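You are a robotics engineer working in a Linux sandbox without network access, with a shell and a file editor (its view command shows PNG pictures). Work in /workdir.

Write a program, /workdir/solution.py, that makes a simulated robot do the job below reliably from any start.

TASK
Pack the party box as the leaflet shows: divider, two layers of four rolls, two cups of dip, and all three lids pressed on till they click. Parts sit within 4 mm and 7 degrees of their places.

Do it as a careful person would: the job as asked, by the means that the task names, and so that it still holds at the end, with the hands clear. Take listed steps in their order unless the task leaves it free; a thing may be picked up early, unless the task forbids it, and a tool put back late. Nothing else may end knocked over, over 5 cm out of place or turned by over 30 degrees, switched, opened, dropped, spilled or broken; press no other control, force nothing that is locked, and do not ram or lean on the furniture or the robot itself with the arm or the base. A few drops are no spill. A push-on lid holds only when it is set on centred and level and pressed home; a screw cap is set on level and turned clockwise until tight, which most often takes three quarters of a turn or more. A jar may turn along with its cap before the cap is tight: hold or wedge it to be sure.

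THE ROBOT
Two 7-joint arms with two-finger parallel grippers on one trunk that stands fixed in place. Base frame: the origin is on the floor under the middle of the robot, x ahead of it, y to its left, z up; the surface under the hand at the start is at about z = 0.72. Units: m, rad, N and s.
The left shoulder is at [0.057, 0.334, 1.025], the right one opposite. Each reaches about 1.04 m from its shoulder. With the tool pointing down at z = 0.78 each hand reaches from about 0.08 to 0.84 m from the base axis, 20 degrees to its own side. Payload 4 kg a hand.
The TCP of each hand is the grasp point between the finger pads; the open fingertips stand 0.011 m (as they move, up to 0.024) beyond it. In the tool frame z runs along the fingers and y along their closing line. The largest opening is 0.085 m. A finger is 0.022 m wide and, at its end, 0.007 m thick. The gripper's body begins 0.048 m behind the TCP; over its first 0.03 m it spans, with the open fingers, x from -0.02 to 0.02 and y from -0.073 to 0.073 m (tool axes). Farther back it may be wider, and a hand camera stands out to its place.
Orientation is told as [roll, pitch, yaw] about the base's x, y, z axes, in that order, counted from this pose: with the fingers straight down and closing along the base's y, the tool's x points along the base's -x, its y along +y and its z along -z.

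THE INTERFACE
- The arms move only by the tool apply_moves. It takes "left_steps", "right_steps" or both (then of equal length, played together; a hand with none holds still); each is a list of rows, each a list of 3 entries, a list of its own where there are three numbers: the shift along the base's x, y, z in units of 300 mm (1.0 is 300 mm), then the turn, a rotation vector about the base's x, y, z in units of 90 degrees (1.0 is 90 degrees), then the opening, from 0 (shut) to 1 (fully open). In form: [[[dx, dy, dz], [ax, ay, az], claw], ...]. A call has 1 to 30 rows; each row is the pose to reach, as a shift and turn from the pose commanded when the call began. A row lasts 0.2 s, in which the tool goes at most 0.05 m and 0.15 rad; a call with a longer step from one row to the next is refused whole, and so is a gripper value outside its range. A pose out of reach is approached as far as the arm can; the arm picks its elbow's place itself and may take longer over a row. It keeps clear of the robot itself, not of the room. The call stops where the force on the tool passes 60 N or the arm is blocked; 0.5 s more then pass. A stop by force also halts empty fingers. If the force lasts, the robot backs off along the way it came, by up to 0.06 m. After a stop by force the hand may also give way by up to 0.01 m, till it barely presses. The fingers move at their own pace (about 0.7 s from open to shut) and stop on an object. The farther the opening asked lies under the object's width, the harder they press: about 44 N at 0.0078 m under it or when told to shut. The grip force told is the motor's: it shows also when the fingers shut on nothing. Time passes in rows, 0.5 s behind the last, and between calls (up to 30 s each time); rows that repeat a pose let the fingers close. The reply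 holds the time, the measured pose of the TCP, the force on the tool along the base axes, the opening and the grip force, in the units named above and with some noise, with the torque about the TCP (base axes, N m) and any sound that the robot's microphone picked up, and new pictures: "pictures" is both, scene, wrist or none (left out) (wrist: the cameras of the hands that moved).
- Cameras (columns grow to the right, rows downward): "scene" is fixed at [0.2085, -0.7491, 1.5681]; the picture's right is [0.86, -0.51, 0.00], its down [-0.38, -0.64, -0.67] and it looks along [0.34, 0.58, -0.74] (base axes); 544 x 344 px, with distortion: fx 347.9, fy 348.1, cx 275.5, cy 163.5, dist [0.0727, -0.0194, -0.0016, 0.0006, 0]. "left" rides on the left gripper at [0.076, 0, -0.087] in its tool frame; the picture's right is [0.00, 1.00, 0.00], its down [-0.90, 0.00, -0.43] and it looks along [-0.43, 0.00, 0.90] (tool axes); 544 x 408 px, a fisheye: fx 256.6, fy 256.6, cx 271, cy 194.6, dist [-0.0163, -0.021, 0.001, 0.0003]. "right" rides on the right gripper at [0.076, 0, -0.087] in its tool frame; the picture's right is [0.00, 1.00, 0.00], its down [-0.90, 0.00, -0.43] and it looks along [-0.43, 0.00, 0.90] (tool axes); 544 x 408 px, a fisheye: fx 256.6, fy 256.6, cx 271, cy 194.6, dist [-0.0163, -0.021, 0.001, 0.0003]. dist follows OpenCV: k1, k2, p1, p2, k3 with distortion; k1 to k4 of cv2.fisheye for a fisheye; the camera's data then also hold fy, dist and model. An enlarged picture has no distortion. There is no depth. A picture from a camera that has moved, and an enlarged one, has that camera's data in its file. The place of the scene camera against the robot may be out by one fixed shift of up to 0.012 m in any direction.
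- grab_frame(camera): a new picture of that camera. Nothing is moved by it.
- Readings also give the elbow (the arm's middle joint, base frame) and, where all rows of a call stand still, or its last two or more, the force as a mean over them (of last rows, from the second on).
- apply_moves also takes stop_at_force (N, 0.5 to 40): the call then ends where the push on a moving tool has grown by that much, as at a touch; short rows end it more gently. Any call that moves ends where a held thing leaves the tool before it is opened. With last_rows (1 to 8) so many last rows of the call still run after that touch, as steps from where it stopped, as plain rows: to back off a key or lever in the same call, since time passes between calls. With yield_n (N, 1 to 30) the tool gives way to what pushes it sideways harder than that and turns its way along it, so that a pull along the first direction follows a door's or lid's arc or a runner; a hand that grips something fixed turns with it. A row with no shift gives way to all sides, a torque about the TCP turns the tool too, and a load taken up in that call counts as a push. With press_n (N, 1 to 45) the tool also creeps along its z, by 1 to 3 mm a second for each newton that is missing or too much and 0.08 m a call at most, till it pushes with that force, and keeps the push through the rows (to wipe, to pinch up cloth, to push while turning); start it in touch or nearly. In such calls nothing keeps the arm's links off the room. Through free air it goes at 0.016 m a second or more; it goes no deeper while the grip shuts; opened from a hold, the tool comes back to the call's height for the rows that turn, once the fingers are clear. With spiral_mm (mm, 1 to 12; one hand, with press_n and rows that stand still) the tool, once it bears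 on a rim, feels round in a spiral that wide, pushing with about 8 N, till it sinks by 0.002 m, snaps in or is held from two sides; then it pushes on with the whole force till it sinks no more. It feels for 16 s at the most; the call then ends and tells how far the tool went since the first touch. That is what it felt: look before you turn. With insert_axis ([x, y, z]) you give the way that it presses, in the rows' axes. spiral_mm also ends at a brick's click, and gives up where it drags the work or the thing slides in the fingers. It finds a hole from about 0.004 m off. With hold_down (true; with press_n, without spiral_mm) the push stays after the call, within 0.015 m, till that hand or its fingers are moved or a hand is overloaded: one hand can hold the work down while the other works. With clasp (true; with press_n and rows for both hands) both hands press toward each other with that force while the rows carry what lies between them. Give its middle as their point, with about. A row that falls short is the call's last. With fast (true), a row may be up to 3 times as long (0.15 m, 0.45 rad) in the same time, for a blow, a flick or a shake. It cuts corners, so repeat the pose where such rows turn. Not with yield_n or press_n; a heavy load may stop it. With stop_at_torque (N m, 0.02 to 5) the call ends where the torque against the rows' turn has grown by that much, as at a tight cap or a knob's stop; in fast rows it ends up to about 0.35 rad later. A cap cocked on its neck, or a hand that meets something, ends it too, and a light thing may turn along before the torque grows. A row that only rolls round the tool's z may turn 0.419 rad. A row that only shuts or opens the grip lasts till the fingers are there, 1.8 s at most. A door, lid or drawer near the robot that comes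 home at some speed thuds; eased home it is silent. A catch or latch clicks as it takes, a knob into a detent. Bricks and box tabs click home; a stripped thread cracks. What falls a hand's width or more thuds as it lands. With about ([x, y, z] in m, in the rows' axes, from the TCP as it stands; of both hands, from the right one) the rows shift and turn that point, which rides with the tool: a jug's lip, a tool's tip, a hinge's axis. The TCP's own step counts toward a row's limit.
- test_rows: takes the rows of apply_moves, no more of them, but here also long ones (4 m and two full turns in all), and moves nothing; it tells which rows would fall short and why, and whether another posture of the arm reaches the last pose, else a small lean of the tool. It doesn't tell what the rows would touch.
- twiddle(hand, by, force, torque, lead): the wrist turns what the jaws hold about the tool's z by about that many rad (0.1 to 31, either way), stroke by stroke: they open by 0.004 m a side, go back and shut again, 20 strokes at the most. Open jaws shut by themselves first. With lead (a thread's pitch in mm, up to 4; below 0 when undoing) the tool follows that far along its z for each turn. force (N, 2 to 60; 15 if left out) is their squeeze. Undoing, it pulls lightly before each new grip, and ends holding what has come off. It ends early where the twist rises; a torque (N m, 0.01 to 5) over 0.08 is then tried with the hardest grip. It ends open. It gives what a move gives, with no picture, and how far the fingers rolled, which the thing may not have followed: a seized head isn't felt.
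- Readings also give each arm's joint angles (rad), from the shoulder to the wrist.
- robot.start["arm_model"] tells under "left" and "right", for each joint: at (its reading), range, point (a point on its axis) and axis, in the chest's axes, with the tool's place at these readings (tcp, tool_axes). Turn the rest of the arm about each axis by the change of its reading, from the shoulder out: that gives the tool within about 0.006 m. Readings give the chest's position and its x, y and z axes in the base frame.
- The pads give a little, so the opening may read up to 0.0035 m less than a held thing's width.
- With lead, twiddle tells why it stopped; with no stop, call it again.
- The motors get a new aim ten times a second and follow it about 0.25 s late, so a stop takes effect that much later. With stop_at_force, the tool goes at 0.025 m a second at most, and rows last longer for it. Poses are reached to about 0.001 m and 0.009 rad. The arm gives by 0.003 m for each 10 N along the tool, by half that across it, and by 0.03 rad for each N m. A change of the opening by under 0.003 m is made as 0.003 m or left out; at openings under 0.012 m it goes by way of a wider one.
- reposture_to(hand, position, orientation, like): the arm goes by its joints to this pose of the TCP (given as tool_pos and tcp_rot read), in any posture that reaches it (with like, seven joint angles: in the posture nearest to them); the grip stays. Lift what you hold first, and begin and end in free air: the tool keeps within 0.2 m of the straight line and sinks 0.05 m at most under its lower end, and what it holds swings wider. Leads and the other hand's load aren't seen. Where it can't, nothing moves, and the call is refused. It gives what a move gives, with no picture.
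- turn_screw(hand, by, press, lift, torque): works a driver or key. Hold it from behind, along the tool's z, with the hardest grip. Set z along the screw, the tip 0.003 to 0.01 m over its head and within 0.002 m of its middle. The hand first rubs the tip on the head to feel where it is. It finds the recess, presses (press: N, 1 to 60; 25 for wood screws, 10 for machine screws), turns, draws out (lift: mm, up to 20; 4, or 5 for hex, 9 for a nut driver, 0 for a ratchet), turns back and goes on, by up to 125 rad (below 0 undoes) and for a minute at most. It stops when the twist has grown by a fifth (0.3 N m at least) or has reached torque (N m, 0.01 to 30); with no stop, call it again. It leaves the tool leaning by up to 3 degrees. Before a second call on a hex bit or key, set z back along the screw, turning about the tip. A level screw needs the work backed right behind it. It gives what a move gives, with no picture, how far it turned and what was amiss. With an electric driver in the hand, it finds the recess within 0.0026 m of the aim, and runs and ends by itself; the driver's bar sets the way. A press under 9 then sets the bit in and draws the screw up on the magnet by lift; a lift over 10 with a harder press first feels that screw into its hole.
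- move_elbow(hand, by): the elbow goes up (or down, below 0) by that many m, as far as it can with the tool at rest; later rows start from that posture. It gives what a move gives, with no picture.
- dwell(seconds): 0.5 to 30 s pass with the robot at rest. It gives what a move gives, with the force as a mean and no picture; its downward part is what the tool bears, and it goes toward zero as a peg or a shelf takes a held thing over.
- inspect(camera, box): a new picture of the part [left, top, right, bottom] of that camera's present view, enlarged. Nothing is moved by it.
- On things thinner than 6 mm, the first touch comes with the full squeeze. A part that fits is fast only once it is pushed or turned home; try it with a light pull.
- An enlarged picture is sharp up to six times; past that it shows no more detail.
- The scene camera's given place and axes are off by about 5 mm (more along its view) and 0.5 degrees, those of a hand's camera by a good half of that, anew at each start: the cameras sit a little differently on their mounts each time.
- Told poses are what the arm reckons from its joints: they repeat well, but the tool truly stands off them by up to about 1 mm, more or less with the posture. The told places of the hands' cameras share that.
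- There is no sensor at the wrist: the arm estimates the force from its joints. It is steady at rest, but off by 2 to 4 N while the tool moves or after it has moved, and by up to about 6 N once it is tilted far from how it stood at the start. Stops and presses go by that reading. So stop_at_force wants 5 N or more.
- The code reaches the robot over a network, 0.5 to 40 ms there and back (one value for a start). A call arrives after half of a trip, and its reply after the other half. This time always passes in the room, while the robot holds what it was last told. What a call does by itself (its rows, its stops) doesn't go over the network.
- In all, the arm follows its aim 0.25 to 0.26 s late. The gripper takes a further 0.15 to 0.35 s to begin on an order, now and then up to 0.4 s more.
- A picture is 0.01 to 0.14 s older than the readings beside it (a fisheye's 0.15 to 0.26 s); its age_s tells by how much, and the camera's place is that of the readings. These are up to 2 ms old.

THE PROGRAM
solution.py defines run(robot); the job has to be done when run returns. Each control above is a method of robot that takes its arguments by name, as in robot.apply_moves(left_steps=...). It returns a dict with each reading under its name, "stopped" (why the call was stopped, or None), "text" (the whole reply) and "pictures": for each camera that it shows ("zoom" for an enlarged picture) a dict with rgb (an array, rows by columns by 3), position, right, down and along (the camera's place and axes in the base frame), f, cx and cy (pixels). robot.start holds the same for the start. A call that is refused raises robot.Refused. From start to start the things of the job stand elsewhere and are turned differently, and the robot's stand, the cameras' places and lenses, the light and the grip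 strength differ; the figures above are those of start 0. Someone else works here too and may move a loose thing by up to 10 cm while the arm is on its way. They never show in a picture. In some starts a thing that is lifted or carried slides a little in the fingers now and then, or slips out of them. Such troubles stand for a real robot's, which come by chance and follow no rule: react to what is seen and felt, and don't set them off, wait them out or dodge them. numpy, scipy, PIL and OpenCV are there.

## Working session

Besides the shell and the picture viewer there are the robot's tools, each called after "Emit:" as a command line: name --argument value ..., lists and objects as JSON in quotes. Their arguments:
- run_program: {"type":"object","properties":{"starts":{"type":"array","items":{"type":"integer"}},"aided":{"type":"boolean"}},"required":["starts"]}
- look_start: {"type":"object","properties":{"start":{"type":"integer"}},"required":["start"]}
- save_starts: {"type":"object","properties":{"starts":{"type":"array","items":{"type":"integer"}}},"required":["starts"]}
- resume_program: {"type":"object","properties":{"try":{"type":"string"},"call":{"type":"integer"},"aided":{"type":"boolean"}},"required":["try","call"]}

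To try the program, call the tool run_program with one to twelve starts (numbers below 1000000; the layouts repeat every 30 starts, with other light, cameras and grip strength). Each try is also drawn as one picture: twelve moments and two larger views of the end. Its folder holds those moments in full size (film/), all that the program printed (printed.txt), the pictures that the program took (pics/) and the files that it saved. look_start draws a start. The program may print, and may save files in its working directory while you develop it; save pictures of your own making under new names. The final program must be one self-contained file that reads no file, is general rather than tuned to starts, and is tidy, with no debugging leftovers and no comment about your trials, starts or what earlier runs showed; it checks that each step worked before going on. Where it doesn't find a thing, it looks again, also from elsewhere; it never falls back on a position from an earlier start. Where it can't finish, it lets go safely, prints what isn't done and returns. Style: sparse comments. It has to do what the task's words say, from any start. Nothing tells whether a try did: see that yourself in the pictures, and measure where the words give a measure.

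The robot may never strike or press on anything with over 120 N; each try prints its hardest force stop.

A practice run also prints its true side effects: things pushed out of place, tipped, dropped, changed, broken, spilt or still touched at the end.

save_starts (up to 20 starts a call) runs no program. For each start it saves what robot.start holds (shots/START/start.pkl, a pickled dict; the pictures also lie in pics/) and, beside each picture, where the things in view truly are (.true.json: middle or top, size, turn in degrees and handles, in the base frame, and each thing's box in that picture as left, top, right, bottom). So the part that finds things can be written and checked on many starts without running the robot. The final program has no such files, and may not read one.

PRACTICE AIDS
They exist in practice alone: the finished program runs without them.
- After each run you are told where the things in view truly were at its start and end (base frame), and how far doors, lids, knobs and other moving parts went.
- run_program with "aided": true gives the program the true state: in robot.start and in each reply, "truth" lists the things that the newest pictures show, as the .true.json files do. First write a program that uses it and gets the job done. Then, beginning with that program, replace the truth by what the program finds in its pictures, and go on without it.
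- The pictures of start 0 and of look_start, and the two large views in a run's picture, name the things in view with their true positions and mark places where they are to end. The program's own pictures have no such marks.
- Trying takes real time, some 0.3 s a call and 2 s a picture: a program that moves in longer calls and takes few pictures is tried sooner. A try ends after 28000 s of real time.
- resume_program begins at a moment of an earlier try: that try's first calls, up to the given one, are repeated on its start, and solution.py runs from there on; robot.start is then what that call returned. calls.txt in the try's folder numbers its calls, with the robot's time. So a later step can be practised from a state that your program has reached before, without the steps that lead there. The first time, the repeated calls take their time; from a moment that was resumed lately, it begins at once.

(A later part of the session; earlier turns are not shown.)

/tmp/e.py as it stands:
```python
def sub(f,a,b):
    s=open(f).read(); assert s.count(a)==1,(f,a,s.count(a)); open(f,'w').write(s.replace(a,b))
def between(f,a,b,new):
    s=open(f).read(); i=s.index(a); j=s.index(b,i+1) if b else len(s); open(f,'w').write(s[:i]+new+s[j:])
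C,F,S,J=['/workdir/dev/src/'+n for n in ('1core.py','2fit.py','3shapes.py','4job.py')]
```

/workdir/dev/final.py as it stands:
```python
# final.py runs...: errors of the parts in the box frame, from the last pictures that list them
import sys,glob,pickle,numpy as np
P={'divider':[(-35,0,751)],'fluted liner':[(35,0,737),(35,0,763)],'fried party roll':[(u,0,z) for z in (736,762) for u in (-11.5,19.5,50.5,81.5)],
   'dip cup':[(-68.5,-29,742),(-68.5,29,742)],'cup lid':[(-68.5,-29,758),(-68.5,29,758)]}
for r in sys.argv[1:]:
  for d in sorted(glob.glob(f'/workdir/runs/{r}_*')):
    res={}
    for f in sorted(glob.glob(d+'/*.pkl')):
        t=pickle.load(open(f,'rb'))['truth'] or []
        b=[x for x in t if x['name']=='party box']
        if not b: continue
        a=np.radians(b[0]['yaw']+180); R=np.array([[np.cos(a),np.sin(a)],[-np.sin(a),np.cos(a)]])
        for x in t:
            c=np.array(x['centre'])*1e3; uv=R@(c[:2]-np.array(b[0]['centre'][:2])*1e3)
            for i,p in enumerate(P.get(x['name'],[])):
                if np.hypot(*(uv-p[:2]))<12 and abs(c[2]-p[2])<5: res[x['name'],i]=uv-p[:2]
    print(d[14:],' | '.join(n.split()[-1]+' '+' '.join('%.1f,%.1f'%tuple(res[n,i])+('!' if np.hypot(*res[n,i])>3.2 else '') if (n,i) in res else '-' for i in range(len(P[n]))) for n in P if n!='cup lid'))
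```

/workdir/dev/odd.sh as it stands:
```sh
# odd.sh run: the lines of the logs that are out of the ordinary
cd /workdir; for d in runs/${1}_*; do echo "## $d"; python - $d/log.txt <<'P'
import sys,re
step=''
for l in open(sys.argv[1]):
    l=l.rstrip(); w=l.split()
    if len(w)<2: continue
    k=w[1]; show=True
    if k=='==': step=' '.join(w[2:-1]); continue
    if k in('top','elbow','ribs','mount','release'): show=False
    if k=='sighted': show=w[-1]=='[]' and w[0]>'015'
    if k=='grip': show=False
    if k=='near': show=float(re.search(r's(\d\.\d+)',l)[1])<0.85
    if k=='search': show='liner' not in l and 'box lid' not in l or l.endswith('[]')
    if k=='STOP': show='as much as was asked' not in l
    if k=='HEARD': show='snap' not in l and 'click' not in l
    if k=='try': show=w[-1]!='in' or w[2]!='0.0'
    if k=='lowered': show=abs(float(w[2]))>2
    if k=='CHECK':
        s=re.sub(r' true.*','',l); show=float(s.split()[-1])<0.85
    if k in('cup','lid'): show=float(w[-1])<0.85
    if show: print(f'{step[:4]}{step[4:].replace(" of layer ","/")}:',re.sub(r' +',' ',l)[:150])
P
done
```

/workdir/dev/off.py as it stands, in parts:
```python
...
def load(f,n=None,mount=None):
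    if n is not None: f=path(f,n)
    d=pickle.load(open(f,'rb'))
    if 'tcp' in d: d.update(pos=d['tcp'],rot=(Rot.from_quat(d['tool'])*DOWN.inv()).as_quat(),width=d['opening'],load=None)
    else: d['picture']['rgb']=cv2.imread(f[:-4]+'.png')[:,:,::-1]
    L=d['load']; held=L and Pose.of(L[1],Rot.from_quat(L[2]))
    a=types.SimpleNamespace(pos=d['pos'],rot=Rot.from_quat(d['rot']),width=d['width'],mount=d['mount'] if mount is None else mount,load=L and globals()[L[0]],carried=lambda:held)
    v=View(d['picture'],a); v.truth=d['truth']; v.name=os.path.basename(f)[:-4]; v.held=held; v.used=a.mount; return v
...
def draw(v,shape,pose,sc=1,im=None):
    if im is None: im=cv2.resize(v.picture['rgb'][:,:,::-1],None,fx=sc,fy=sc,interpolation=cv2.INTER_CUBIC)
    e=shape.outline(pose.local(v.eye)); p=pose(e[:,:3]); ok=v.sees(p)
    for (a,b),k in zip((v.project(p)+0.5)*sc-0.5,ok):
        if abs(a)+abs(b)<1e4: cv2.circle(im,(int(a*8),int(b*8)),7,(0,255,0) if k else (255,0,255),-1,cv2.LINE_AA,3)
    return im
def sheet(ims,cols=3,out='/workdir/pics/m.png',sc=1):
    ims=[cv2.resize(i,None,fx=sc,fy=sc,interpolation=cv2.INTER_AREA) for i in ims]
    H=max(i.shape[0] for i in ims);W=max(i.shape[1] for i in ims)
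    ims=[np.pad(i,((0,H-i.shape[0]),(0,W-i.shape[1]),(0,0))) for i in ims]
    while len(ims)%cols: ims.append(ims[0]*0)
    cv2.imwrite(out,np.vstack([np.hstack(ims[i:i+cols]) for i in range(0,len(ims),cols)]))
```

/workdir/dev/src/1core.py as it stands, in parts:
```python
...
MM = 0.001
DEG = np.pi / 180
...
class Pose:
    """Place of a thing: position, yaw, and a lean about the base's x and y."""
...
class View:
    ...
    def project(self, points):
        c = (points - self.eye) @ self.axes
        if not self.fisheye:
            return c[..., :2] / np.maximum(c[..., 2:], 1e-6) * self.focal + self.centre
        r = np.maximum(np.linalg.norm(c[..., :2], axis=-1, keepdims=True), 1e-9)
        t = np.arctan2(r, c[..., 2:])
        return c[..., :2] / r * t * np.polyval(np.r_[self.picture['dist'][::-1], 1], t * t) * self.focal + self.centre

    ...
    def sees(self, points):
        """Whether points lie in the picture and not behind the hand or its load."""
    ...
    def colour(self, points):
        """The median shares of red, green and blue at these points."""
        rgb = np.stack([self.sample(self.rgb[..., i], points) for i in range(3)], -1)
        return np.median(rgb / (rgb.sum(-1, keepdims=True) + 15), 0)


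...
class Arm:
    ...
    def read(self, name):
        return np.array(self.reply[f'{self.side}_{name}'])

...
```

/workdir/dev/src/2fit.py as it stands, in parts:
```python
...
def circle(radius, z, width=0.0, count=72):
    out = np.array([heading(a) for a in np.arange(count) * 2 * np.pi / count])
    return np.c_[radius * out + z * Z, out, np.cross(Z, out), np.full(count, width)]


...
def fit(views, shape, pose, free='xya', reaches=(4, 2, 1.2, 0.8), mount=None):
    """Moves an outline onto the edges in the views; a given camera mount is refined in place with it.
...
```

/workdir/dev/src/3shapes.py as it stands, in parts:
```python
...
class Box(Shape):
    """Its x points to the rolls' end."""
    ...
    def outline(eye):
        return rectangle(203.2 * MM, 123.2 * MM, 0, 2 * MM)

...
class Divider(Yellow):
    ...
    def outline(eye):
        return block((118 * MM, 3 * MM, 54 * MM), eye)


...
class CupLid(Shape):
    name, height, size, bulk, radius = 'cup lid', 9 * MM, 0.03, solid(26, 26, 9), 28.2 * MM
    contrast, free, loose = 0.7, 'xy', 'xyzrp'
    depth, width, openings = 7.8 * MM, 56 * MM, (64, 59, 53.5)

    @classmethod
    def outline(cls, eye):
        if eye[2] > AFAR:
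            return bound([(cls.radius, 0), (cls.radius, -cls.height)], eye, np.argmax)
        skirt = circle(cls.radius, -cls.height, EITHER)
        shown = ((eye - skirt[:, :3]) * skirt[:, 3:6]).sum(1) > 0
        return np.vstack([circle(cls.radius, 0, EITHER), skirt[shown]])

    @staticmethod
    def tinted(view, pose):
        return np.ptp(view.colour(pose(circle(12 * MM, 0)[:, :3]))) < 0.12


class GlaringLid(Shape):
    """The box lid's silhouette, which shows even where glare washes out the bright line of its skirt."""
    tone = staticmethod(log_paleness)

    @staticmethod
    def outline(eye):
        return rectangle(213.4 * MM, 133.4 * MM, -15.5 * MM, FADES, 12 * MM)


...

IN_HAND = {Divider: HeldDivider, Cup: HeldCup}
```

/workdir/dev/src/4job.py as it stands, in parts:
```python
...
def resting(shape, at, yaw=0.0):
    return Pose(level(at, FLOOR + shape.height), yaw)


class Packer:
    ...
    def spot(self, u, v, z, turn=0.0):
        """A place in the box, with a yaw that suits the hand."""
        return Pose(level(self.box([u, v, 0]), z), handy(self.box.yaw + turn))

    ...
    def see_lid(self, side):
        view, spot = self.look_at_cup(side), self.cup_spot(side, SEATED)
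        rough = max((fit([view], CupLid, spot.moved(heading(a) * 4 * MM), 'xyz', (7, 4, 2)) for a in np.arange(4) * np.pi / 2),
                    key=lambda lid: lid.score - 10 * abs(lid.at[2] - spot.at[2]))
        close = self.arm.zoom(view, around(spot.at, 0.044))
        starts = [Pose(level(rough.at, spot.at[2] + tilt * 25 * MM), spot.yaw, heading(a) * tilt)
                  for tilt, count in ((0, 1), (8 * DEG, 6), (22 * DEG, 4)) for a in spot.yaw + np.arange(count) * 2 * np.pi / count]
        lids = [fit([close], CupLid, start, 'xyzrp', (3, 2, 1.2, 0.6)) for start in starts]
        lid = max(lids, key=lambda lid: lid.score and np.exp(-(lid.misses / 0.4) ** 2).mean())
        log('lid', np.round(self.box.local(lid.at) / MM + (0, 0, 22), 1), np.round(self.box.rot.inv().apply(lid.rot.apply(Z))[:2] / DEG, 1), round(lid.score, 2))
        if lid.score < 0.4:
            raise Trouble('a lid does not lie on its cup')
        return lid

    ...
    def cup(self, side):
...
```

Emit:
run_program --starts '[19,9,10,11,13,15]' --aided true

```text
start 19: the program ran to its end; ended at 795 s after 638 calls; force stops 0; side effects: none; picture: runs/050_start19/film.png
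truly, at the start (base frame, m): party box middle [0.385, -0.18, 0.751], turned -90.0 degrees; divider middle [0.305, -0.587, 0.751], turned -90.0 degrees; fluted liner middle [0.468, -0.395, 0.737], turned -90.0 degrees; fried party roll middle [0.474, 0.227, 0.734], turned -1.0 degrees; fried party roll middle [0.473, 0.172, 0.734], turned -1.0 degrees; fried party roll middle [0.472, 0.117, 0.734], turned -1.0 degrees; fried party roll middle [0.471, 0.062, 0.734], turned -1.0 degrees; fluted liner middle [0.468, -0.545, 0.737], turned -90.0 degrees; fried party roll middle [0.367, 0.228, 0.734], turned -1.0 degrees; fried party roll middle [0.366, 0.173, 0.734], turned -1.0 degrees; fried party roll middle [0.365, 0.118, 0.734], turned -1.0 degrees; fried party roll middle [0.364, 0.063, 0.734], turned -1.0 degrees; dip cup middle [0.275, 0.224, 0.742], turned -91.0 degrees; dip cup middle [0.274, 0.151, 0.742], turned -91.0 degrees; cup lid middle [0.273, 0.078, 0.728], turned -91.0 degrees; cup lid middle [0.271, 0.005, 0.728], turned -91.0 degrees
truly, at the end (base frame, m): party box middle [0.388, -0.18, 0.751], turned -90.0 degrees; divider middle [0.388, -0.215, 0.751], turned -90.0 degrees; fluted liner middle [0.387, -0.145, 0.737], turned -90.0 degrees; fried party roll middle [0.389, -0.1, 0.762], turned 0.0 degrees; fried party roll middle [0.389, -0.13, 0.762], turned 0.0 degrees; fried party roll middle [0.388, -0.19, 0.736], turned 0.0 degrees; fried party roll middle [0.388, -0.131, 0.736], turned 0.0 degrees; fluted liner middle [0.387, -0.145, 0.763], turned -90.0 degrees; fried party roll middle [0.388, -0.191, 0.762], turned 1.0 degrees; fried party roll middle [0.388, -0.159, 0.762], turned 2.0 degrees; fried party roll middle [0.388,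 -0.098, 0.736], turned 1.0 degrees; fried party roll middle [0.387, -0.161, 0.736], turned 0.0 degrees; dip cup middle [0.418, -0.247, 0.742], turned -136.0 degrees; dip cup middle [0.359, -0.248, 0.742], turned -56.0 degrees; cup lid middle [0.418, -0.247, 0.758], turned -46.0 degrees; cup lid middle [0.359, -0.248, 0.758], turned -141.0 degrees
The box is packed and all three lids clicked.

start 9: the program ran to its end; ended at 751 s after 597 calls; force stops 0; side effects: none; picture: runs/050_start9/film.png
truly, at the start (base frame, m): party box middle [0.522, -0.188, 0.751], turned -87.0 degrees; divider middle [0.455, -0.587, 0.751], turned -90.0 degrees; fluted liner middle [0.618, -0.395, 0.737], turned -90.0 degrees; fried party roll middle [0.603, 0.234, 0.734], turned 0.0 degrees; fried party roll middle [0.603, 0.179, 0.734], turned 0.0 degrees; fried party roll middle [0.603, 0.124, 0.734], turned 0.0 degrees; fried party roll middle [0.603, 0.069, 0.734], turned 0.0 degrees; fluted liner middle [0.618, -0.545, 0.737], turned -90.0 degrees; fried party roll middle [0.496, 0.234, 0.734], turned 0.0 degrees; fried party roll middle [0.496, 0.179, 0.734], turned 0.0 degrees; fried party roll middle [0.496, 0.124, 0.734], turned 0.0 degrees; fried party roll middle [0.496, 0.069, 0.734], turned 0.0 degrees; dip cup middle [0.404, 0.227, 0.742], turned -90.0 degrees; dip cup middle [0.404, 0.154, 0.742], turned -90.0 degrees; cup lid middle [0.404, 0.081, 0.728], turned -90.0 degrees; cup lid middle [0.405, 0.008, 0.728], turned -90.0 degrees
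truly, at the end (base frame, m): party box middle [0.524, -0.187, 0.751], turned -87.0 degrees; divider middle [0.526, -0.222, 0.751], turned -87.0 degrees; fried party roll middle [0.523, -0.2, 0.762], turned 3.0 degrees; fried party roll middle [0.521, -0.138, 0.762], turned 3.0 degrees; fried party roll middle [0.523, -0.169, 0.762], turned 4.0 degrees; fluted liner middle [0.522, -0.152, 0.763], turned -87.0 degrees; fried party roll middle [0.518, -0.107, 0.762], turned 3.0 degrees; dip cup middle [0.499, -0.257, 0.742], turned -85.0 degrees; dip cup middle [0.558, -0.254, 0.742], turned -132.0 degrees; cup lid middle [0.558, -0.254, 0.758], turned -41.0 degrees; cup lid middle [0.499, -0.257, 0.758], turned -29.0 degrees; party box lid middle [0.524, -0.187, 0.789], turned -86.0 degrees
The box is packed and all three lids clicked.

start 10: the program ran to its end; ended at 848 s after 687 calls; force stops 0; side effects: none; picture: runs/050_start10/film.png
truly, at the start (base frame, m): party box middle [0.419, -0.181, 0.751], turned -93.0 degrees; divider middle [0.355, -0.587, 0.751], turned -90.0 degrees; fluted liner middle [0.518, -0.395, 0.737], turned -90.0 degrees; fried party roll middle [0.517, 0.225, 0.734], turned 0.0 degrees; fried party roll middle [0.517, 0.17, 0.734], turned 0.0 degrees; fried party roll middle [0.517, 0.115, 0.734], turned 0.0 degrees; fried party roll middle [0.517, 0.06, 0.734], turned 0.0 degrees; fluted liner middle [0.518, -0.545, 0.737], turned -90.0 degrees; fried party roll middle [0.41, 0.225, 0.734], turned 0.0 degrees; fried party roll middle [0.41, 0.17, 0.734], turned 0.0 degrees; fried party roll middle [0.41, 0.115, 0.734], turned 0.0 degrees; fried party roll middle [0.41, 0.06, 0.734], turned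 0.0 degrees; dip cup middle [0.318, 0.219, 0.742], turned -90.0 degrees; dip cup middle [0.318, 0.146, 0.742], turned -90.0 degrees; cup lid middle [0.318, 0.073, 0.728], turned -90.0 degrees; cup lid middle [0.318, 0.0, 0.728], turned -90.0 degrees
truly, at the end (base frame, m): party box middle [0.424, -0.187, 0.751], turned -92.0 degrees; divider middle [0.423, -0.221, 0.751], turned -92.0 degrees; fluted liner middle [0.426, -0.152, 0.763], turned -91.0 degrees; fried party roll middle [0.424, -0.2, 0.762], turned -1.0 degrees; fried party roll middle [0.426, -0.136, 0.762], turned -1.0 degrees; fluted liner middle [0.425, -0.151, 0.737], turned -92.0 degrees; fried party roll middle [0.426, -0.106, 0.762], turned -1.0 degrees; fried party roll middle [0.426, -0.168, 0.762], turned -2.0 degrees; dip cup middle [0.453, -0.256, 0.742], turned -137.0 degrees; dip cup middle [0.393, -0.254, 0.742], turned -56.0 degrees; cup lid middle [0.453, -0.256, 0.758], turned -47.0 degrees; cup lid middle [0.393, -0.254, 0.758], turned -47.0 degrees; party box lid middle [0.424, -0.187, 0.789], turned -92.0 degrees
The box is packed and all three lids clicked.

start 11: the program ran to its end; ended at 717 s after 561 calls; force stops 0; side effects: none; picture: runs/050_start11/film.png
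truly, at the start (base frame, m): party box middle [0.421, -0.185, 0.751], turned -85.0 degrees; divider middle [0.357, -0.579, 0.751], turned -91.0 degrees; fluted liner middle [0.523, -0.389, 0.737], turned -91.0 degrees; fried party roll middle [0.52, 0.225, 0.734], turned 3.0 degrees; fried party roll middle [0.523, 0.17, 0.734], turned 3.0 degrees; fried party roll middle [0.526, 0.116, 0.734], turned 3.0 degrees; fried party roll middle [0.529, 0.061, 0.734], turned 3.0 degrees; fluted liner middle [0.521, -0.539, 0.737], turned -91.0 degrees; fried party roll middle [0.413, 0.22, 0.734], turned 3.0 degrees; fried party roll middle [0.416, 0.165, 0.734], turned 3.0 degrees; fried party roll middle [0.419, 0.11, 0.734], turned 3.0 degrees; fried party roll middle [0.422, 0.055, 0.734], turned 3.0 degrees; dip cup middle [0.321, 0.208, 0.742], turned -87.0 degrees; dip cup middle [0.325, 0.136, 0.742], turned -87.0 degrees; cup lid middle [0.329, 0.063, 0.728], turned -87.0 degrees; cup lid middle [0.333, -0.01, 0.728], turned -87.0 degrees
truly, at the end (base frame, m): party box middle [0.423, -0.184, 0.751], turned -85.0 degrees; divider middle [0.426, -0.219, 0.751], turned -85.0 degrees; fluted liner middle [0.42, -0.148, 0.737], turned -85.0 degrees; fried party roll middle [0.424, -0.195, 0.762], turned 5.0 degrees; fried party roll middle [0.419, -0.135, 0.762], turned 5.0 degrees; fluted liner middle [0.419, -0.15, 0.763], turned -85.0 degrees; fried party roll middle [0.416, -0.105, 0.762], turned 5.0 degrees; fried party roll middle [0.423, -0.164, 0.762], turned 5.0 degrees; dip cup middle [0.459, -0.249, 0.742], turned -126.0 degrees; dip cup middle [0.4, -0.255, 0.742], turned -51.0 degrees; cup lid middle [0.4, -0.255, 0.758], turned -31.0 degrees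; cup lid middle [0.459, -0.249, 0.758], turned -36.0 degrees; party box lid middle [0.423, -0.184, 0.789], turned -85.0 degrees
The box is packed and all three lids clicked.

start 13: the program ran to its end; ended at 787 s after 626 calls; force stops 0; side effects: none; picture: runs/050_start13/film.png
truly, at the start (base frame, m): party box middle [0.52, -0.136, 0.751], turned -92.0 degrees; divider middle [0.455, -0.537, 0.751], turned -90.0 degrees; fluted liner middle [0.618, -0.345, 0.737], turned -90.0 degrees; fried party roll middle [0.605, 0.277, 0.734], turned 3.0 degrees; fried party roll middle [0.608, 0.222, 0.734], turned 3.0 degrees; fried party roll middle [0.611, 0.167, 0.734], turned 3.0 degrees; fried party roll middle [0.614, 0.112, 0.734], turned 3.0 degrees; fluted liner middle [0.618, -0.495, 0.737], turned -90.0 degrees; fried party roll middle [0.498, 0.271, 0.734], turned 3.0 degrees; fried party roll middle [0.501, 0.216, 0.734], turned 3.0 degrees; fried party roll middle [0.504, 0.161, 0.734], turned 3.0 degrees; fried party roll middle [0.507, 0.106, 0.734], turned 3.0 degrees; dip cup middle [0.407, 0.26, 0.742], turned -87.0 degrees; dip cup middle [0.411, 0.187, 0.742], turned -87.0 degrees; cup lid middle [0.415, 0.114, 0.728], turned -87.0 degrees; cup lid middle [0.419, 0.041, 0.728], turned -87.0 degrees
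truly, at the end (base frame, m): party box middle [0.465, -0.118, 0.751], turned -92.0 degrees; divider middle [0.463, -0.153, 0.751], turned -92.0 degrees; fried party roll middle [0.465, -0.129, 0.762], turned -3.0 degrees; fried party roll middle [0.468, -0.069, 0.762], turned -3.0 degrees; fluted liner middle [0.466, -0.083, 0.763], turned -92.0 degrees; fried party roll middle [0.468, -0.038, 0.762], turned -3.0 degrees; fried party roll middle [0.465, -0.099, 0.762], turned -3.0 degrees; dip cup middle [0.432, -0.184, 0.742], turned -75.0 degrees; dip cup middle [0.492, -0.189, 0.742], turned -136.0 degrees; cup lid middle [0.492, -0.189, 0.758], turned -43.0 degrees; cup lid middle [0.432, -0.184, 0.758], turned -148.0 degrees; party box lid middle [0.465, -0.118, 0.789], turned -92.0 degrees
The box is packed and all three lids clicked.

start 15: the program ran to its end; ended at 740 s after 596 calls; force stops 0; side effects: none; picture: runs/050_start15/film.png
truly, at the start (base frame, m): party box middle [0.466, -0.249, 0.751], turned -90.0 degrees; divider middle [0.405, -0.637, 0.751], turned -90.0 degrees; fluted liner middle [0.568, -0.445, 0.737], turned -90.0 degrees; fried party roll middle [0.57, 0.175, 0.734], turned 1.0 degrees; fried party roll middle [0.571, 0.12, 0.734], turned 1.0 degrees; fried party roll middle [0.572, 0.065, 0.734], turned 1.0 degrees; fried party roll middle [0.573, 0.01, 0.734], turned 1.0 degrees; fluted liner middle [0.568, -0.595, 0.737], turned -90.0 degrees; fried party roll middle [0.463, 0.174, 0.734], turned 1.0 degrees; fried party roll middle [0.464, 0.119, 0.734], turned 1.0 degrees; fried party roll middle [0.465, 0.064, 0.734], turned 1.0 degrees; fried party roll middle [0.466, 0.009, 0.734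], turned 1.0 degrees; dip cup middle [0.371, 0.166, 0.742], turned -89.0 degrees; dip cup middle [0.372, 0.093, 0.742], turned -89.0 degrees; cup lid middle [0.374, 0.02, 0.728], turned -89.0 degrees; cup lid middle [0.375, -0.053, 0.728], turned -89.0 degrees
truly, at the end (base frame, m): party box middle [0.469, -0.249, 0.751], turned -89.0 degrees; divider middle [0.469, -0.283, 0.751], turned -90.0 degrees; fluted liner middle [0.468, -0.215, 0.763], turned -90.0 degrees; fried party roll middle [0.469, -0.26, 0.762], turned 1.0 degrees; fried party roll middle [0.467, -0.198, 0.762], turned 0.0 degrees; fried party roll middle [0.468, -0.262, 0.736], turned 1.0 degrees; fried party roll middle [0.467, -0.2, 0.736], turned 1.0 degrees; fluted liner middle [0.47, -0.214, 0.737], turned -89.0 degrees; fried party roll middle [0.467, -0.169, 0.762], turned 0.0 degrees; fried party roll middle [0.469, -0.23, 0.762], turned 1.0 degrees; fried party roll middle [0.469, -0.168, 0.736], turned 1.0 degrees; fried party roll middle [0.468, -0.231, 0.736], turned 1.0 degrees; dip cup middle [0.499, -0.316, 0.742], turned -133.0 degrees; dip cup middle [0.441, -0.316, 0.742], turned -53.0 degrees; cup lid middle [0.499, -0.316, 0.758], turned -43.0 degrees; cup lid middle [0.441, -0.316, 0.758], turned -30.0 degrees
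The box is packed and all three lids clicked.
```

```bash
cd /workdir; cp -r dev/src dev/old/src_ctx8b; python dev/final.py 050; bash dev/odd.sh 050 | grep -v " box \[\| push \|held roll" | cut -c1-135
```

```text
050_start10 divider 1.0,-0.2 | liner 1.0,0.3 0.0,-0.8 | roll -1.5,0.5 1.6,-1.3 0.5,1.8 -1.4,-0.2 -1.5,-0.5 -0.4,-1.3 0.5,-0.2 -0.5,0.8 | cup 0.6,-2.4 0.5,-0.4
050_start11 divider -0.1,0.1 | liner 1.1,-0.1 -0.8,1.0 | roll 0.5,1.0 -0.3,1.3 0.7,0.5 0.8,-0.2 0.5,-0.0 0.4,-1.7 -1.3,-0.3 -2.2,0.1 | cup 0.6,-1.2 -0.2,0.1
050_start13 divider -0.0,0.8 | liner 0.0,-0.8 0.0,0.2 | roll -1.5,-0.5 -1.5,0.6 -0.4,-1.3 1.6,-1.1 0.5,-0.4 -0.5,0.7 -1.4,-1.3 -1.4,-0.2 | cup -1.5,-0.5 1.4,1.7
050_start15 divider 1.0,0.6 | liner -0.0,-1.6 -1.0,0.4 | roll -1.5,1.2 -1.5,0.7 -1.5,1.1 -0.5,-1.4 0.5,0.2 -0.5,-0.3 0.5,1.1 -1.5,0.6 | cup 1.0,0.2 2.0,0.2
050_start19 divider 0.0,-0.0 | liner 0.0,1.0 0.0,1.0 | roll 1.5,-0.0 -0.5,1.0 -1.5,0.0 0.5,0.0 0.5,-0.0 1.5,0.0 -0.5,-1.0 -1.5,-1.0 | cup 1.5,-1.0 0.5,-0.0
050_start9 divider -0.1,-0.2 | liner 1.0,-0.9 0.1,0.2 | roll -1.5,0.7 0.5,-0.0 -1.4,0.4 -1.3,1.8 -1.4,1.7 -1.5,0.1 -1.4,0.4 -1.3,1.8 | cup -0.2,-1.4 -0.1,-0.4
## runs/050_start10
divider: 021 held divider [ 6.1 -0.1 -4. ] [-0. 8. -0.6] 0.9
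divider: 021 try 0.0 0.0 772.5 STOP
divider: 026 held divider [-0.3 -0.2 0. ] [ 0. 0. -0.2] 0.67
divider: 026 try 0.0 0.0 768.1 STOP
divider: 028 held divider [-0. 0.2 0. ] [-0. 0. -0.] 0.68
divider: 028 try 0.0 0.0 769.8 STOP
divider: 030 held divider [-6.3 0.3 0. ] [-0. -8. 0.2] 0.96
divider: 030 try 0.0 0.5 765.1 STOP
divider: 035 lowered -2.1 [ 0.8 -0.2 -2. ] False
divider: 036 CHECK divider [-35.5 0.5 -4. ] [ 0. 0. -0.1] 0.8 true (-35 -0 -31 a0 t0)
roll 1/1: 044 lay [ 19.7 -1.6 -22. ]
roll 2/1: 048 lay [ 51.1 0.3 -21.7]
roll 3/1: 052 lay [ 74.2 -0.3 -21. ]
roll 3/1: 054 nudge [-6.3 -0. ] touch -2.1 False [0.6 0.2 1.3]
roll 4/1: 058 lay [ -7.9 -0.4 -21.6]
roll 1/2: 067 lay [19.4 -1.7 5.2]
roll 2/2: 071 lay [51.3 0.2 4.2]
roll 3/2: 075 lay [81.1 -0.2 4.7]
roll 4/2: 079 lay [-11.5 -0.4 5.1]
roll 4/2: 081 nudge [ 6.2 -1.2] touch -1.6 False [ 0.6 -0.1 2.7]
cup lid 1: 098 near cup lid [319.4 73.3 733.0 a135.0 s0.78] [-0.1 -0.1 0. ] pitch 0
cup lid 2: 111 near cup lid [319.1 0.6 733.0 a120.0 s0.56] [-0.5 0. 0. ] pitch 0
cup lid 2: 111 SLIP cup lid [ 0.3181 -0. 0.7778] False
cup lid 2: 113 near cup lid [319.3 0.1 733.0 a135.0 s0.75] [-0.4 -0.5 0. ] pitch 0
cup lid 2: 122 nudge [ 1.5 -0.1] touch -0.3 True [ 0.5 -1.7 0.5]
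box lid: 129 near box lid [356.4 -437.9 749.0 a90.0 s0.83] [ 0.2 -1.8 3. ] pitch 0
## runs/050_start11
divider: 022 CHECK divider [-35.2 -0.1 -4. ] [0. 0. 0.2] 0.82 true (-34 -1 -31 a0 t0)
liner 1: 025 held liner [ 0.1 0.3 -1.8] [ 0. -0. 0.1] 0.76
liner 1: 026 held liner [ 0. 0.1 -0.3] [0. 0.1 0. ] 0.74
roll 1/1: 030 lay [ 19.8 -0.9 -21.9]
roll 2/1: 034 lay [ 50. 0.4 -22.7]
roll 3/1: 038 lay [ 74.4 0.2 -22.5]
roll 4/1: 042 lay [ -7.6 0.5 -22.8]
liner 2: 045 near liner [518.3 -541.4 750.0 a179.3 s0.19] [-2.3 -3.1 -0.2] pitch 0
liner 2: 045 SLIP liner [ 0.5201 -0.539 0.8001] False
liner 2: 049 held liner [-0.1 0.1 -0.1] [-0.2 -0.3 -0.1] 0.74
roll 1/2: 054 lay [19.2 -1.4 5.1]
roll 2/2: 058 lay [50.2 -0.1 4.9]
roll 3/2: 062 lay [80.7 -0.1 4.1]
roll 4/2: 066 lay [-11.2 0.2 4.6]
cup lid 1: 083 near cup lid [332.8 -10.1 733.0 a135.0 s0.82] [-0.3 0.1 0. ] pitch 0
cup lid 2: 105 nudge [-2.7 2.4] touch -1.9 False [ 0.9 -0.3 5.1]
## runs/050_start13
divider: 020 sighted divider 0 []
roll 1/1: 037 lay [ 18.8 -0.4 -20.9]
roll 2/1: 041 lay [ 49.6 0.1 -22.4]
roll 3/1: 045 lay [ 74.1 0.4 -20.9]
roll 4/1: 049 lay [ -7.5 0.5 -22.5]
liner 2: 055 search box 0.19 [463.2 -116.3 782.0 a87.4 s0.80] [[502.9 -83.3 777.6 a-2.5 s0.83]]
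liner 2: 056 search box 0.19 None [[460.2 -183.9 782.3 a87.5 s1.00], [466.2 -49.2 782.3 a87.4 s0.84]]
liner 2: 057 search box 0.19 None [[463.0 -116.3 782.0 a87.4 s0.96]]
liner 2: 058 search box 0.19 [463.0 -116.4 782.0 a87.5 s0.82] [[463.0 -116.4 781.8 a87.5 s0.93]]
roll 1/2: 061 lay [19.5 -1.5 4.9]
roll 2/2: 065 lay [50. -0.3 3.9]
roll 3/2: 069 lay [81.3 0.3 4.6]
roll 4/2: 073 lay [-11.2 -0. 4.6]
cup 1: 082 nudge [ 4.1 -1.6] touch -0.7 False [-2.6 0.9 4.8]
cup lid 2: 106 near cup lid [419.0 40.7 733.0 a240.0 s0.77] [ 0.1 -0.2 0. ] pitch 0
box lid: 119 near box lid [454.9 -386.4 749.0 a90.1 s0.83] [ 0.2 0.2 -0.1] pitch 0
box lid: 121 lowered 2.4 [ 0.7 -2.2 0.7] True
## runs/050_start15
divider: 021 lowered 3.3 [ 0.7 -0.9 -0.6] True
divider: 022 CHECK divider [-35.1 0.8 -4. ] [ 0. 0. -0.2] 0.82 true (-35 1 -31 a-1 t0)
liner 1: 027 CHECK liner [ 35.2 -0.2 -32.6] [-0.2 -0.4 -0.4] 0.75 true (35 -1 -45 a-1 t0)
roll 1/1: 030 lay [ 19.6 -1.3 -21.7]
roll 1/1: 032 nudge [-2.1 -2.7] touch -2.0 False [ 0.3 -1.9 2.6]
roll 2/1: 036 lay [ 50.9 0.1 -21.3]
roll 3/1: 040 lay [ 74.2 -0.1 -22.3]
roll 4/1: 044 lay [ -7.2 1.2 -22.8]
liner 2: 052 CHECK liner [34.9 -0.2 -6.4] [ 0.1 -0.5 -0.1] 0.78 true (35 -1 -19 a-1 t0) (35 -2 -45 a0 t0)
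roll 1/2: 055 lay [19.6 -2. 4.5]
roll 2/2: 059 lay [50.9 -0.1 5.4]
roll 3/2: 063 lay [80.5 0.3 6. ]
roll 4/2: 067 lay [-11.8 0.2 4.6]
cup lid 1: 083 search cup lid 0.19 None []
cup lid 1: 084 search cup lid 0.34 None [[373.3 21.2 733.0 a0.0 s0.69]]
cup lid 1: 088 held cup lid [ 0.3 0. -0.5] [-0.2 -0.4 -0. ] 0.74
cup lid 2: 098 search cup lid 0.19 None []
cup lid 2: 099 search cup lid 0.34 None [[375.7 -52.7 733.0 a0.0 s0.90]]
cup lid 2: 101 near cup lid [375.3 -52.4 733.0 a120.0 s0.82] [-0.5 -0. 0. ] pitch 0
box lid: 114 near box lid [405.1 -487.6 749.0 a90.0 s0.84] [-0.2 0. -0.2] pitch 0
box lid: 116 lowered 2.3 [0.1 0. 0.9] True
## runs/050_start19
divider: 021 lowered 2.6 [-0.2 -1.4 0. ] True
divider: 022 CHECK divider [-35.5 0.8 -4. ] [0. 0. 0.1] 0.81 true (-35 -0 -31 a0 t0)
liner 1: 027 CHECK liner [ 35.1 0.3 -32.1] [-0.1 -0.5 0.1] 0.84 true (35 0 -45 a0 t0)
roll 1/1: 030 lay [ 19. -1.1 -21.2]
roll 2/1: 034 lay [ 50.1 0.4 -21.9]
roll 3/1: 038 lay [ 74.5 0.8 -21.6]
roll 4/1: 042 lay [ -7.2 0.2 -22.2]
roll 4/1: 044 nudge [-2.5 -1.5] touch -2.4 False [ 0.9 -0.6 2.2]
roll 1/2: 053 lay [19.1 -1.4 4.8]
roll 2/2: 057 lay [50.5 -0.2 4.6]
roll 3/2: 061 lay [81. -1.1 4.7]
roll 4/2: 065 lay [-11.7 0. 4.9]
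cup lid 1: 082 near cup lid [272.4 77.9 733.0 a135.0 s0.60] [-0.6 0.3 0. ] pitch 0
cup lid 1: 082 SLIP cup lid [0.2731 0.0775 0.7776] False
cup lid 1: 084 near cup lid [272.5 78.1 733.0 a135.0 s0.57] [-0.6 0.3 0. ] pitch 0
cup lid 1: 084 SLIP cup lid [0.2727 0.0776 0.778 ] False
cup lid 1: 086 near cup lid [272.5 77.4 733.0 a135.0 s0.76] [-0.5 -0.4 0. ] pitch 0
cup lid 2: 101 near cup lid [271.4 5.1 733.0 a120.0 s0.51] [-0.4 0.4 0. ] pitch 0
cup lid 2: 101 SLIP cup lid [0.2718 0.0042 0.7772] False
cup lid 2: 103 near cup lid [271.3 4.8 733.0 a225.0 s0.65] [-0.6 0.2 0. ] pitch 0
cup lid 2: 112 nudge [-1.4 0.1] touch -0.8 True [ 0.5 -0.4 2.2]
## runs/050_start9
divider: 022 CHECK divider [-35. 0.3 -4. ] [ 0. 0. -0.] 0.83 true (-34 -0 -31 a0 t0)
roll 1/1: 030 lay [ 19.3 -1. -22.8]
roll 1/1: 032 nudge [-0.1 -3.9] touch -1.9 False [-0.2 -0.5 2.4]
roll 2/1: 036 lay [ 50. 0.7 -21.8]
roll 2/1: 038 nudge [ 2.2 -2. ] touch -1.7 False [-0.3 -0.2 1.4]
roll 3/1: 042 lay [ 74.7 0.1 -21.6]
roll 4/1: 046 lay [ -7.7 -0.4 -21.3]
roll 1/2: 055 lay [19.7 -2.1 3.8]
roll 2/2: 059 lay [50.8 -0. 6.1]
roll 3/2: 063 lay [80.9 0.6 5.1]
roll 3/2: 065 nudge [-6.5 -2.6] touch -1.5 False [0.9 2.3 3.1]
roll 4/2: 069 lay [-11.3 -0.1 5.3]
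cup 1: 073 search box 0.19 [523.1 -187.8 782.0 a93.2 s0.82] [[523.1 -187.8 781.6 a93.3 s0.89]]
cup 2: 080 held cup [0.2 0. 0.5] [0. 0. 0.] 0.72
```

```bash
cd /workdir; cat > /tmp/a.py <<'E'
exec(open('/workdir/dev/off.py').read())
ims=[]
for d,n,p in (('050_start19',82,(272.4,77.9)),('050_start19',101,(271.4,5.1)),('050_start10',111,(319.1,0.6)),('050_start15',83,(374,20)),('050_start15',98,(375.3,-52.4)),('050_start15',85,(374,20))):
    v=load(glob.glob(f'/workdir/runs/{d}/{n:03d}[lr]*.pkl')[0]); p=resting(CupLid,np.array(p)*MM)
    q=fit([v],CupLid,p,'xy',(3,1.5,1)); print(v.name,q,fit([v],CupLid,p,'xyz',(3,1.5,1)),v.colour(q(circle(12*MM,0)[:,:3])))
    sc=3 if 'pick' in v.name else 5
    a,b=(v.project(q.at)*sc).astype(int); im=draw(v,CupLid,q,sc); ims.append(im[max(b-250,0):b+250,a-280:a+280])
sheet(ims,3)
E
python /tmp/a.py
```

```text
082r_pick [272.45 77.93 733.00 a0.00 s0.60] [273.10 77.19 734.31 a0.00 s0.81] [0.33034125 0.3303486  0.31602705]
101r_pick [271.42 5.06 733.00 a0.00 s0.51] [271.99 3.98 734.49 a0.00 s0.74] [0.3313555  0.33201715 0.31452677]
111r_pick [319.07 0.60 733.00 a0.00 s0.56] [319.58 -0.30 734.28 a0.00 s0.78] [0.3172404  0.3349945  0.32619256]
083r_examine [374.00 21.57 733.00 a0.00 s0.49] [374.86 19.45 736.74 a0.00 s0.76] [0.32692307 0.32692307 0.32692307]
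098r_examine [375.42 -53.16 733.00 a0.00 s0.55] [376.09 -51.84 735.71 a0.00 s0.80] [0.32692307 0.32692307 0.32692307]
085r_examine [374.35 20.87 733.00 a0.00 s1.00] [374.60 20.84 734.70 a0.00 s1.00] [0.32692307 0.32692307 0.32692307]
```

View /workdir/pics/m.png

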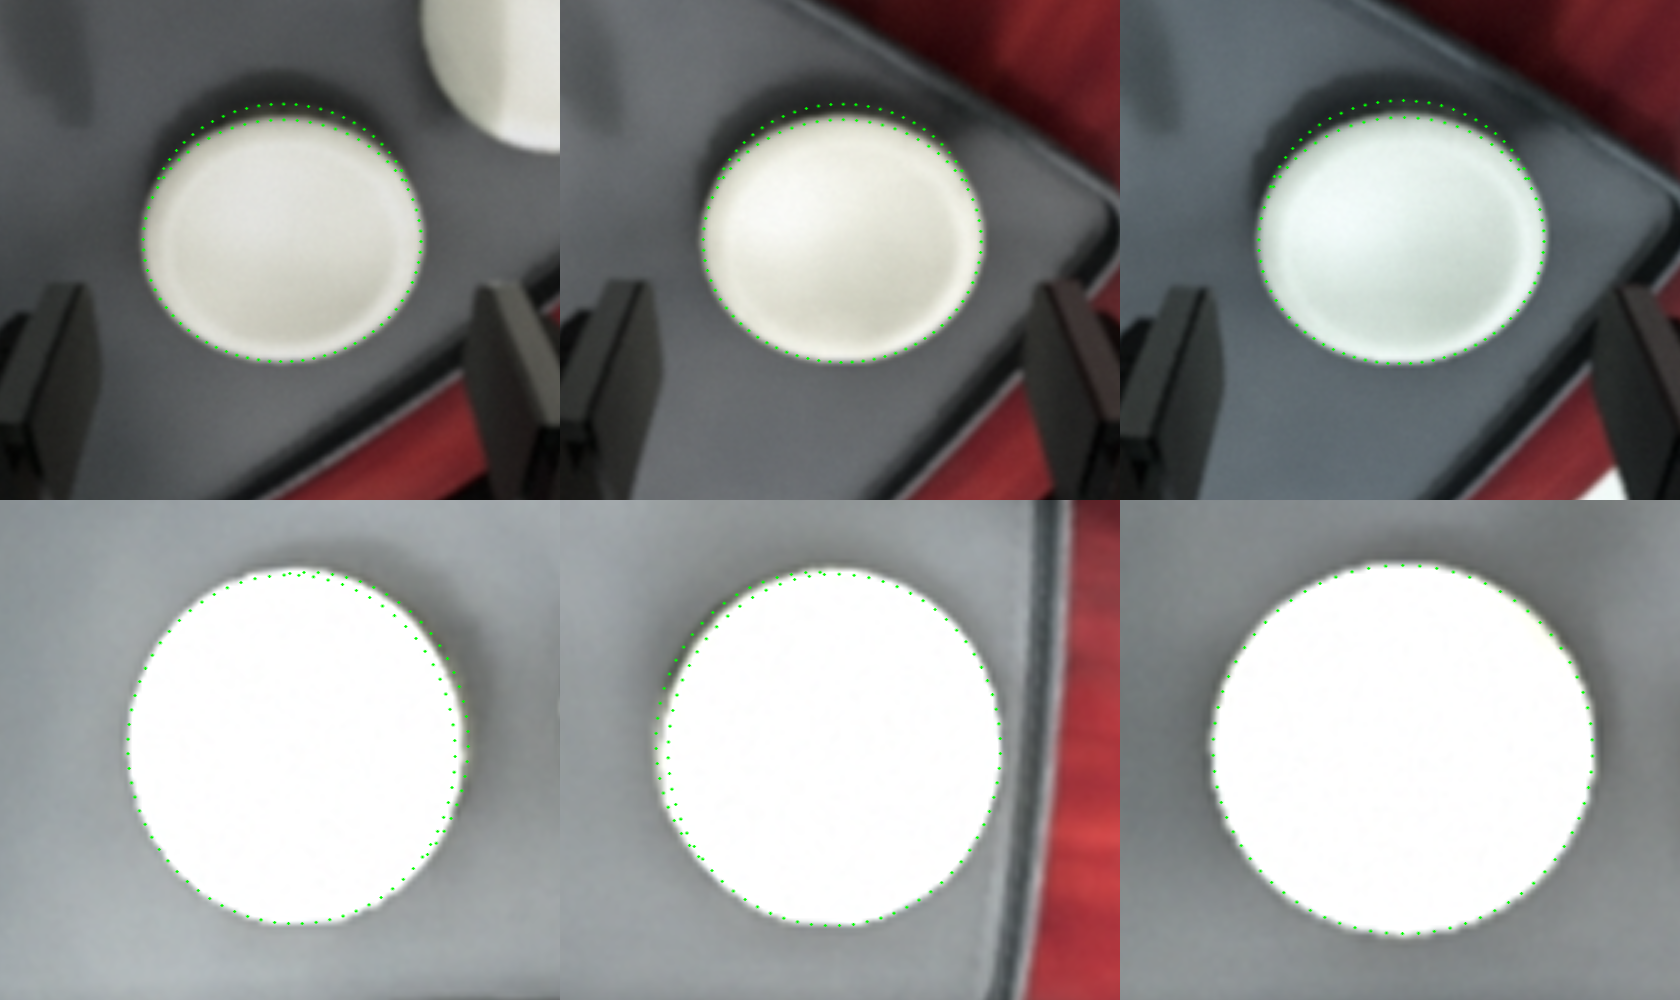

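```bash
cd /workdir; cat > /tmp/ed.py <<'E'
exec(open('/tmp/e.py').read())
sub(S,"contrast, free, loose = 0.7, 'xy', 'xyzrp'","contrast, slack, free, loose = 0.7, 0.6, 'xy', 'xyzrp'")
sub(S,'''class GlaringLid(''','''class FineLid(CupLid):
    """For measuring it in the hand and on its cup."""
    slack = 0.25


class GlaringLid(''')
sub(S,"Cup: HeldCup}","Cup: HeldCup, CupLid: FineLid}")
sub(J,"fit([view], CupLid, spot.moved","fit([view], FineLid, spot.moved")
sub(J,"fit([close], CupLid, start","fit([close], FineLid, start")
E
python /tmp/ed.py; cat > /tmp/a.py <<'E'
exec(open('/workdir/dev/off.py').read())
for d,n,p in (('050_start19',82,(272.4,77.9)),('050_start19',101,(271.4,5.1)),('050_start10',111,(319.1,0.6)),('050_start15',83,(374,20)),('050_start15',98,(375.3,-52.4))):
    v=load(glob.glob(f'/workdir/runs/{d}/{n:03d}[lr]*.pkl')[0]); p=resting(CupLid,np.array(p)*MM)
    print(v.name,fit([v],CupLid,p,'xy',(3,1.5,1)))
ims=[]
for n,p in ((55,Pose([.5029,-.0833,.7776],-2.5*DEG)),(56,Pose([.4602,-.1839,.7823],87.5*DEG)),(57,Pose([.463,-.1163,.782],87.4*DEG)),(58,Pose([.463,-.1163,.782],87.4*DEG))):
    v=load(glob.glob(f'/workdir/runs/050_start13/{n:03d}[lr]*.pkl')[0]); ims.append(draw(v,Box,p,1.5)); e=p(Box.outline(0)[:,:3]); print(v.name,v.sees(e).mean())
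sheet(ims,2)
E
python /tmp/a.py; grep -A14 "== liner 2" runs/050_start13/log.txt | cut -c1-170
```

```text
082r_pick [272.44 77.85 733.00 a0.00 s0.82]
101r_pick [271.42 5.00 733.00 a0.00 s0.79]
111r_pick [319.06 0.53 733.00 a0.00 s0.80]
083r_examine [374.03 21.55 733.00 a0.00 s0.66]
098r_examine [375.48 -53.11 733.00 a0.00 s0.81]
055r_examine 0.6831683168316832
056r_examine 0.46534653465346537
057r_examine 1.0
058r_examine 1.0
050 == liner 2 324.1
052   top -0.1
052 near liner [618.0 -494.4 750.0 a179.9 s0.96] [ 0.1  0.1 -0.8] pitch 0
052 grip 0.0027 36.0
054 lowered -0.4 [-0.6 -0.9  2.4] False
055 search box 0.19 [463.2 -116.3 782.0 a87.4 s0.80] [[502.9 -83.3 777.6 a-2.5 s0.83]]
056 search box 0.19 None [[460.2 -183.9 782.3 a87.5 s1.00], [466.2 -49.2 782.3 a87.4 s0.84]]
056   elbow right 23 [ 27. -49.  17.]
057 search box 0.19 None [[463.0 -116.3 782.0 a87.4 s0.96]]
058 search box 0.19 [463.0 -116.4 782.0 a87.5 s0.82] [[463.0 -116.4 781.8 a87.5 s0.93]]
058 CHECK liner [35.   0.3 -6.4] [-0.  -0.   0.2] 0.93 true (36 -0 -45 a1 t0) (35 1 -19 a1 t0)
058 == roll 1 of layer 2 371.5
058   elbow left 14 [-13. -44.   8.]
060   top 0.9
060 near roll [500.8 215.6 734.0 a183.1 s1.00] [-0.1 -0.3  0. ] pitch 0
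```

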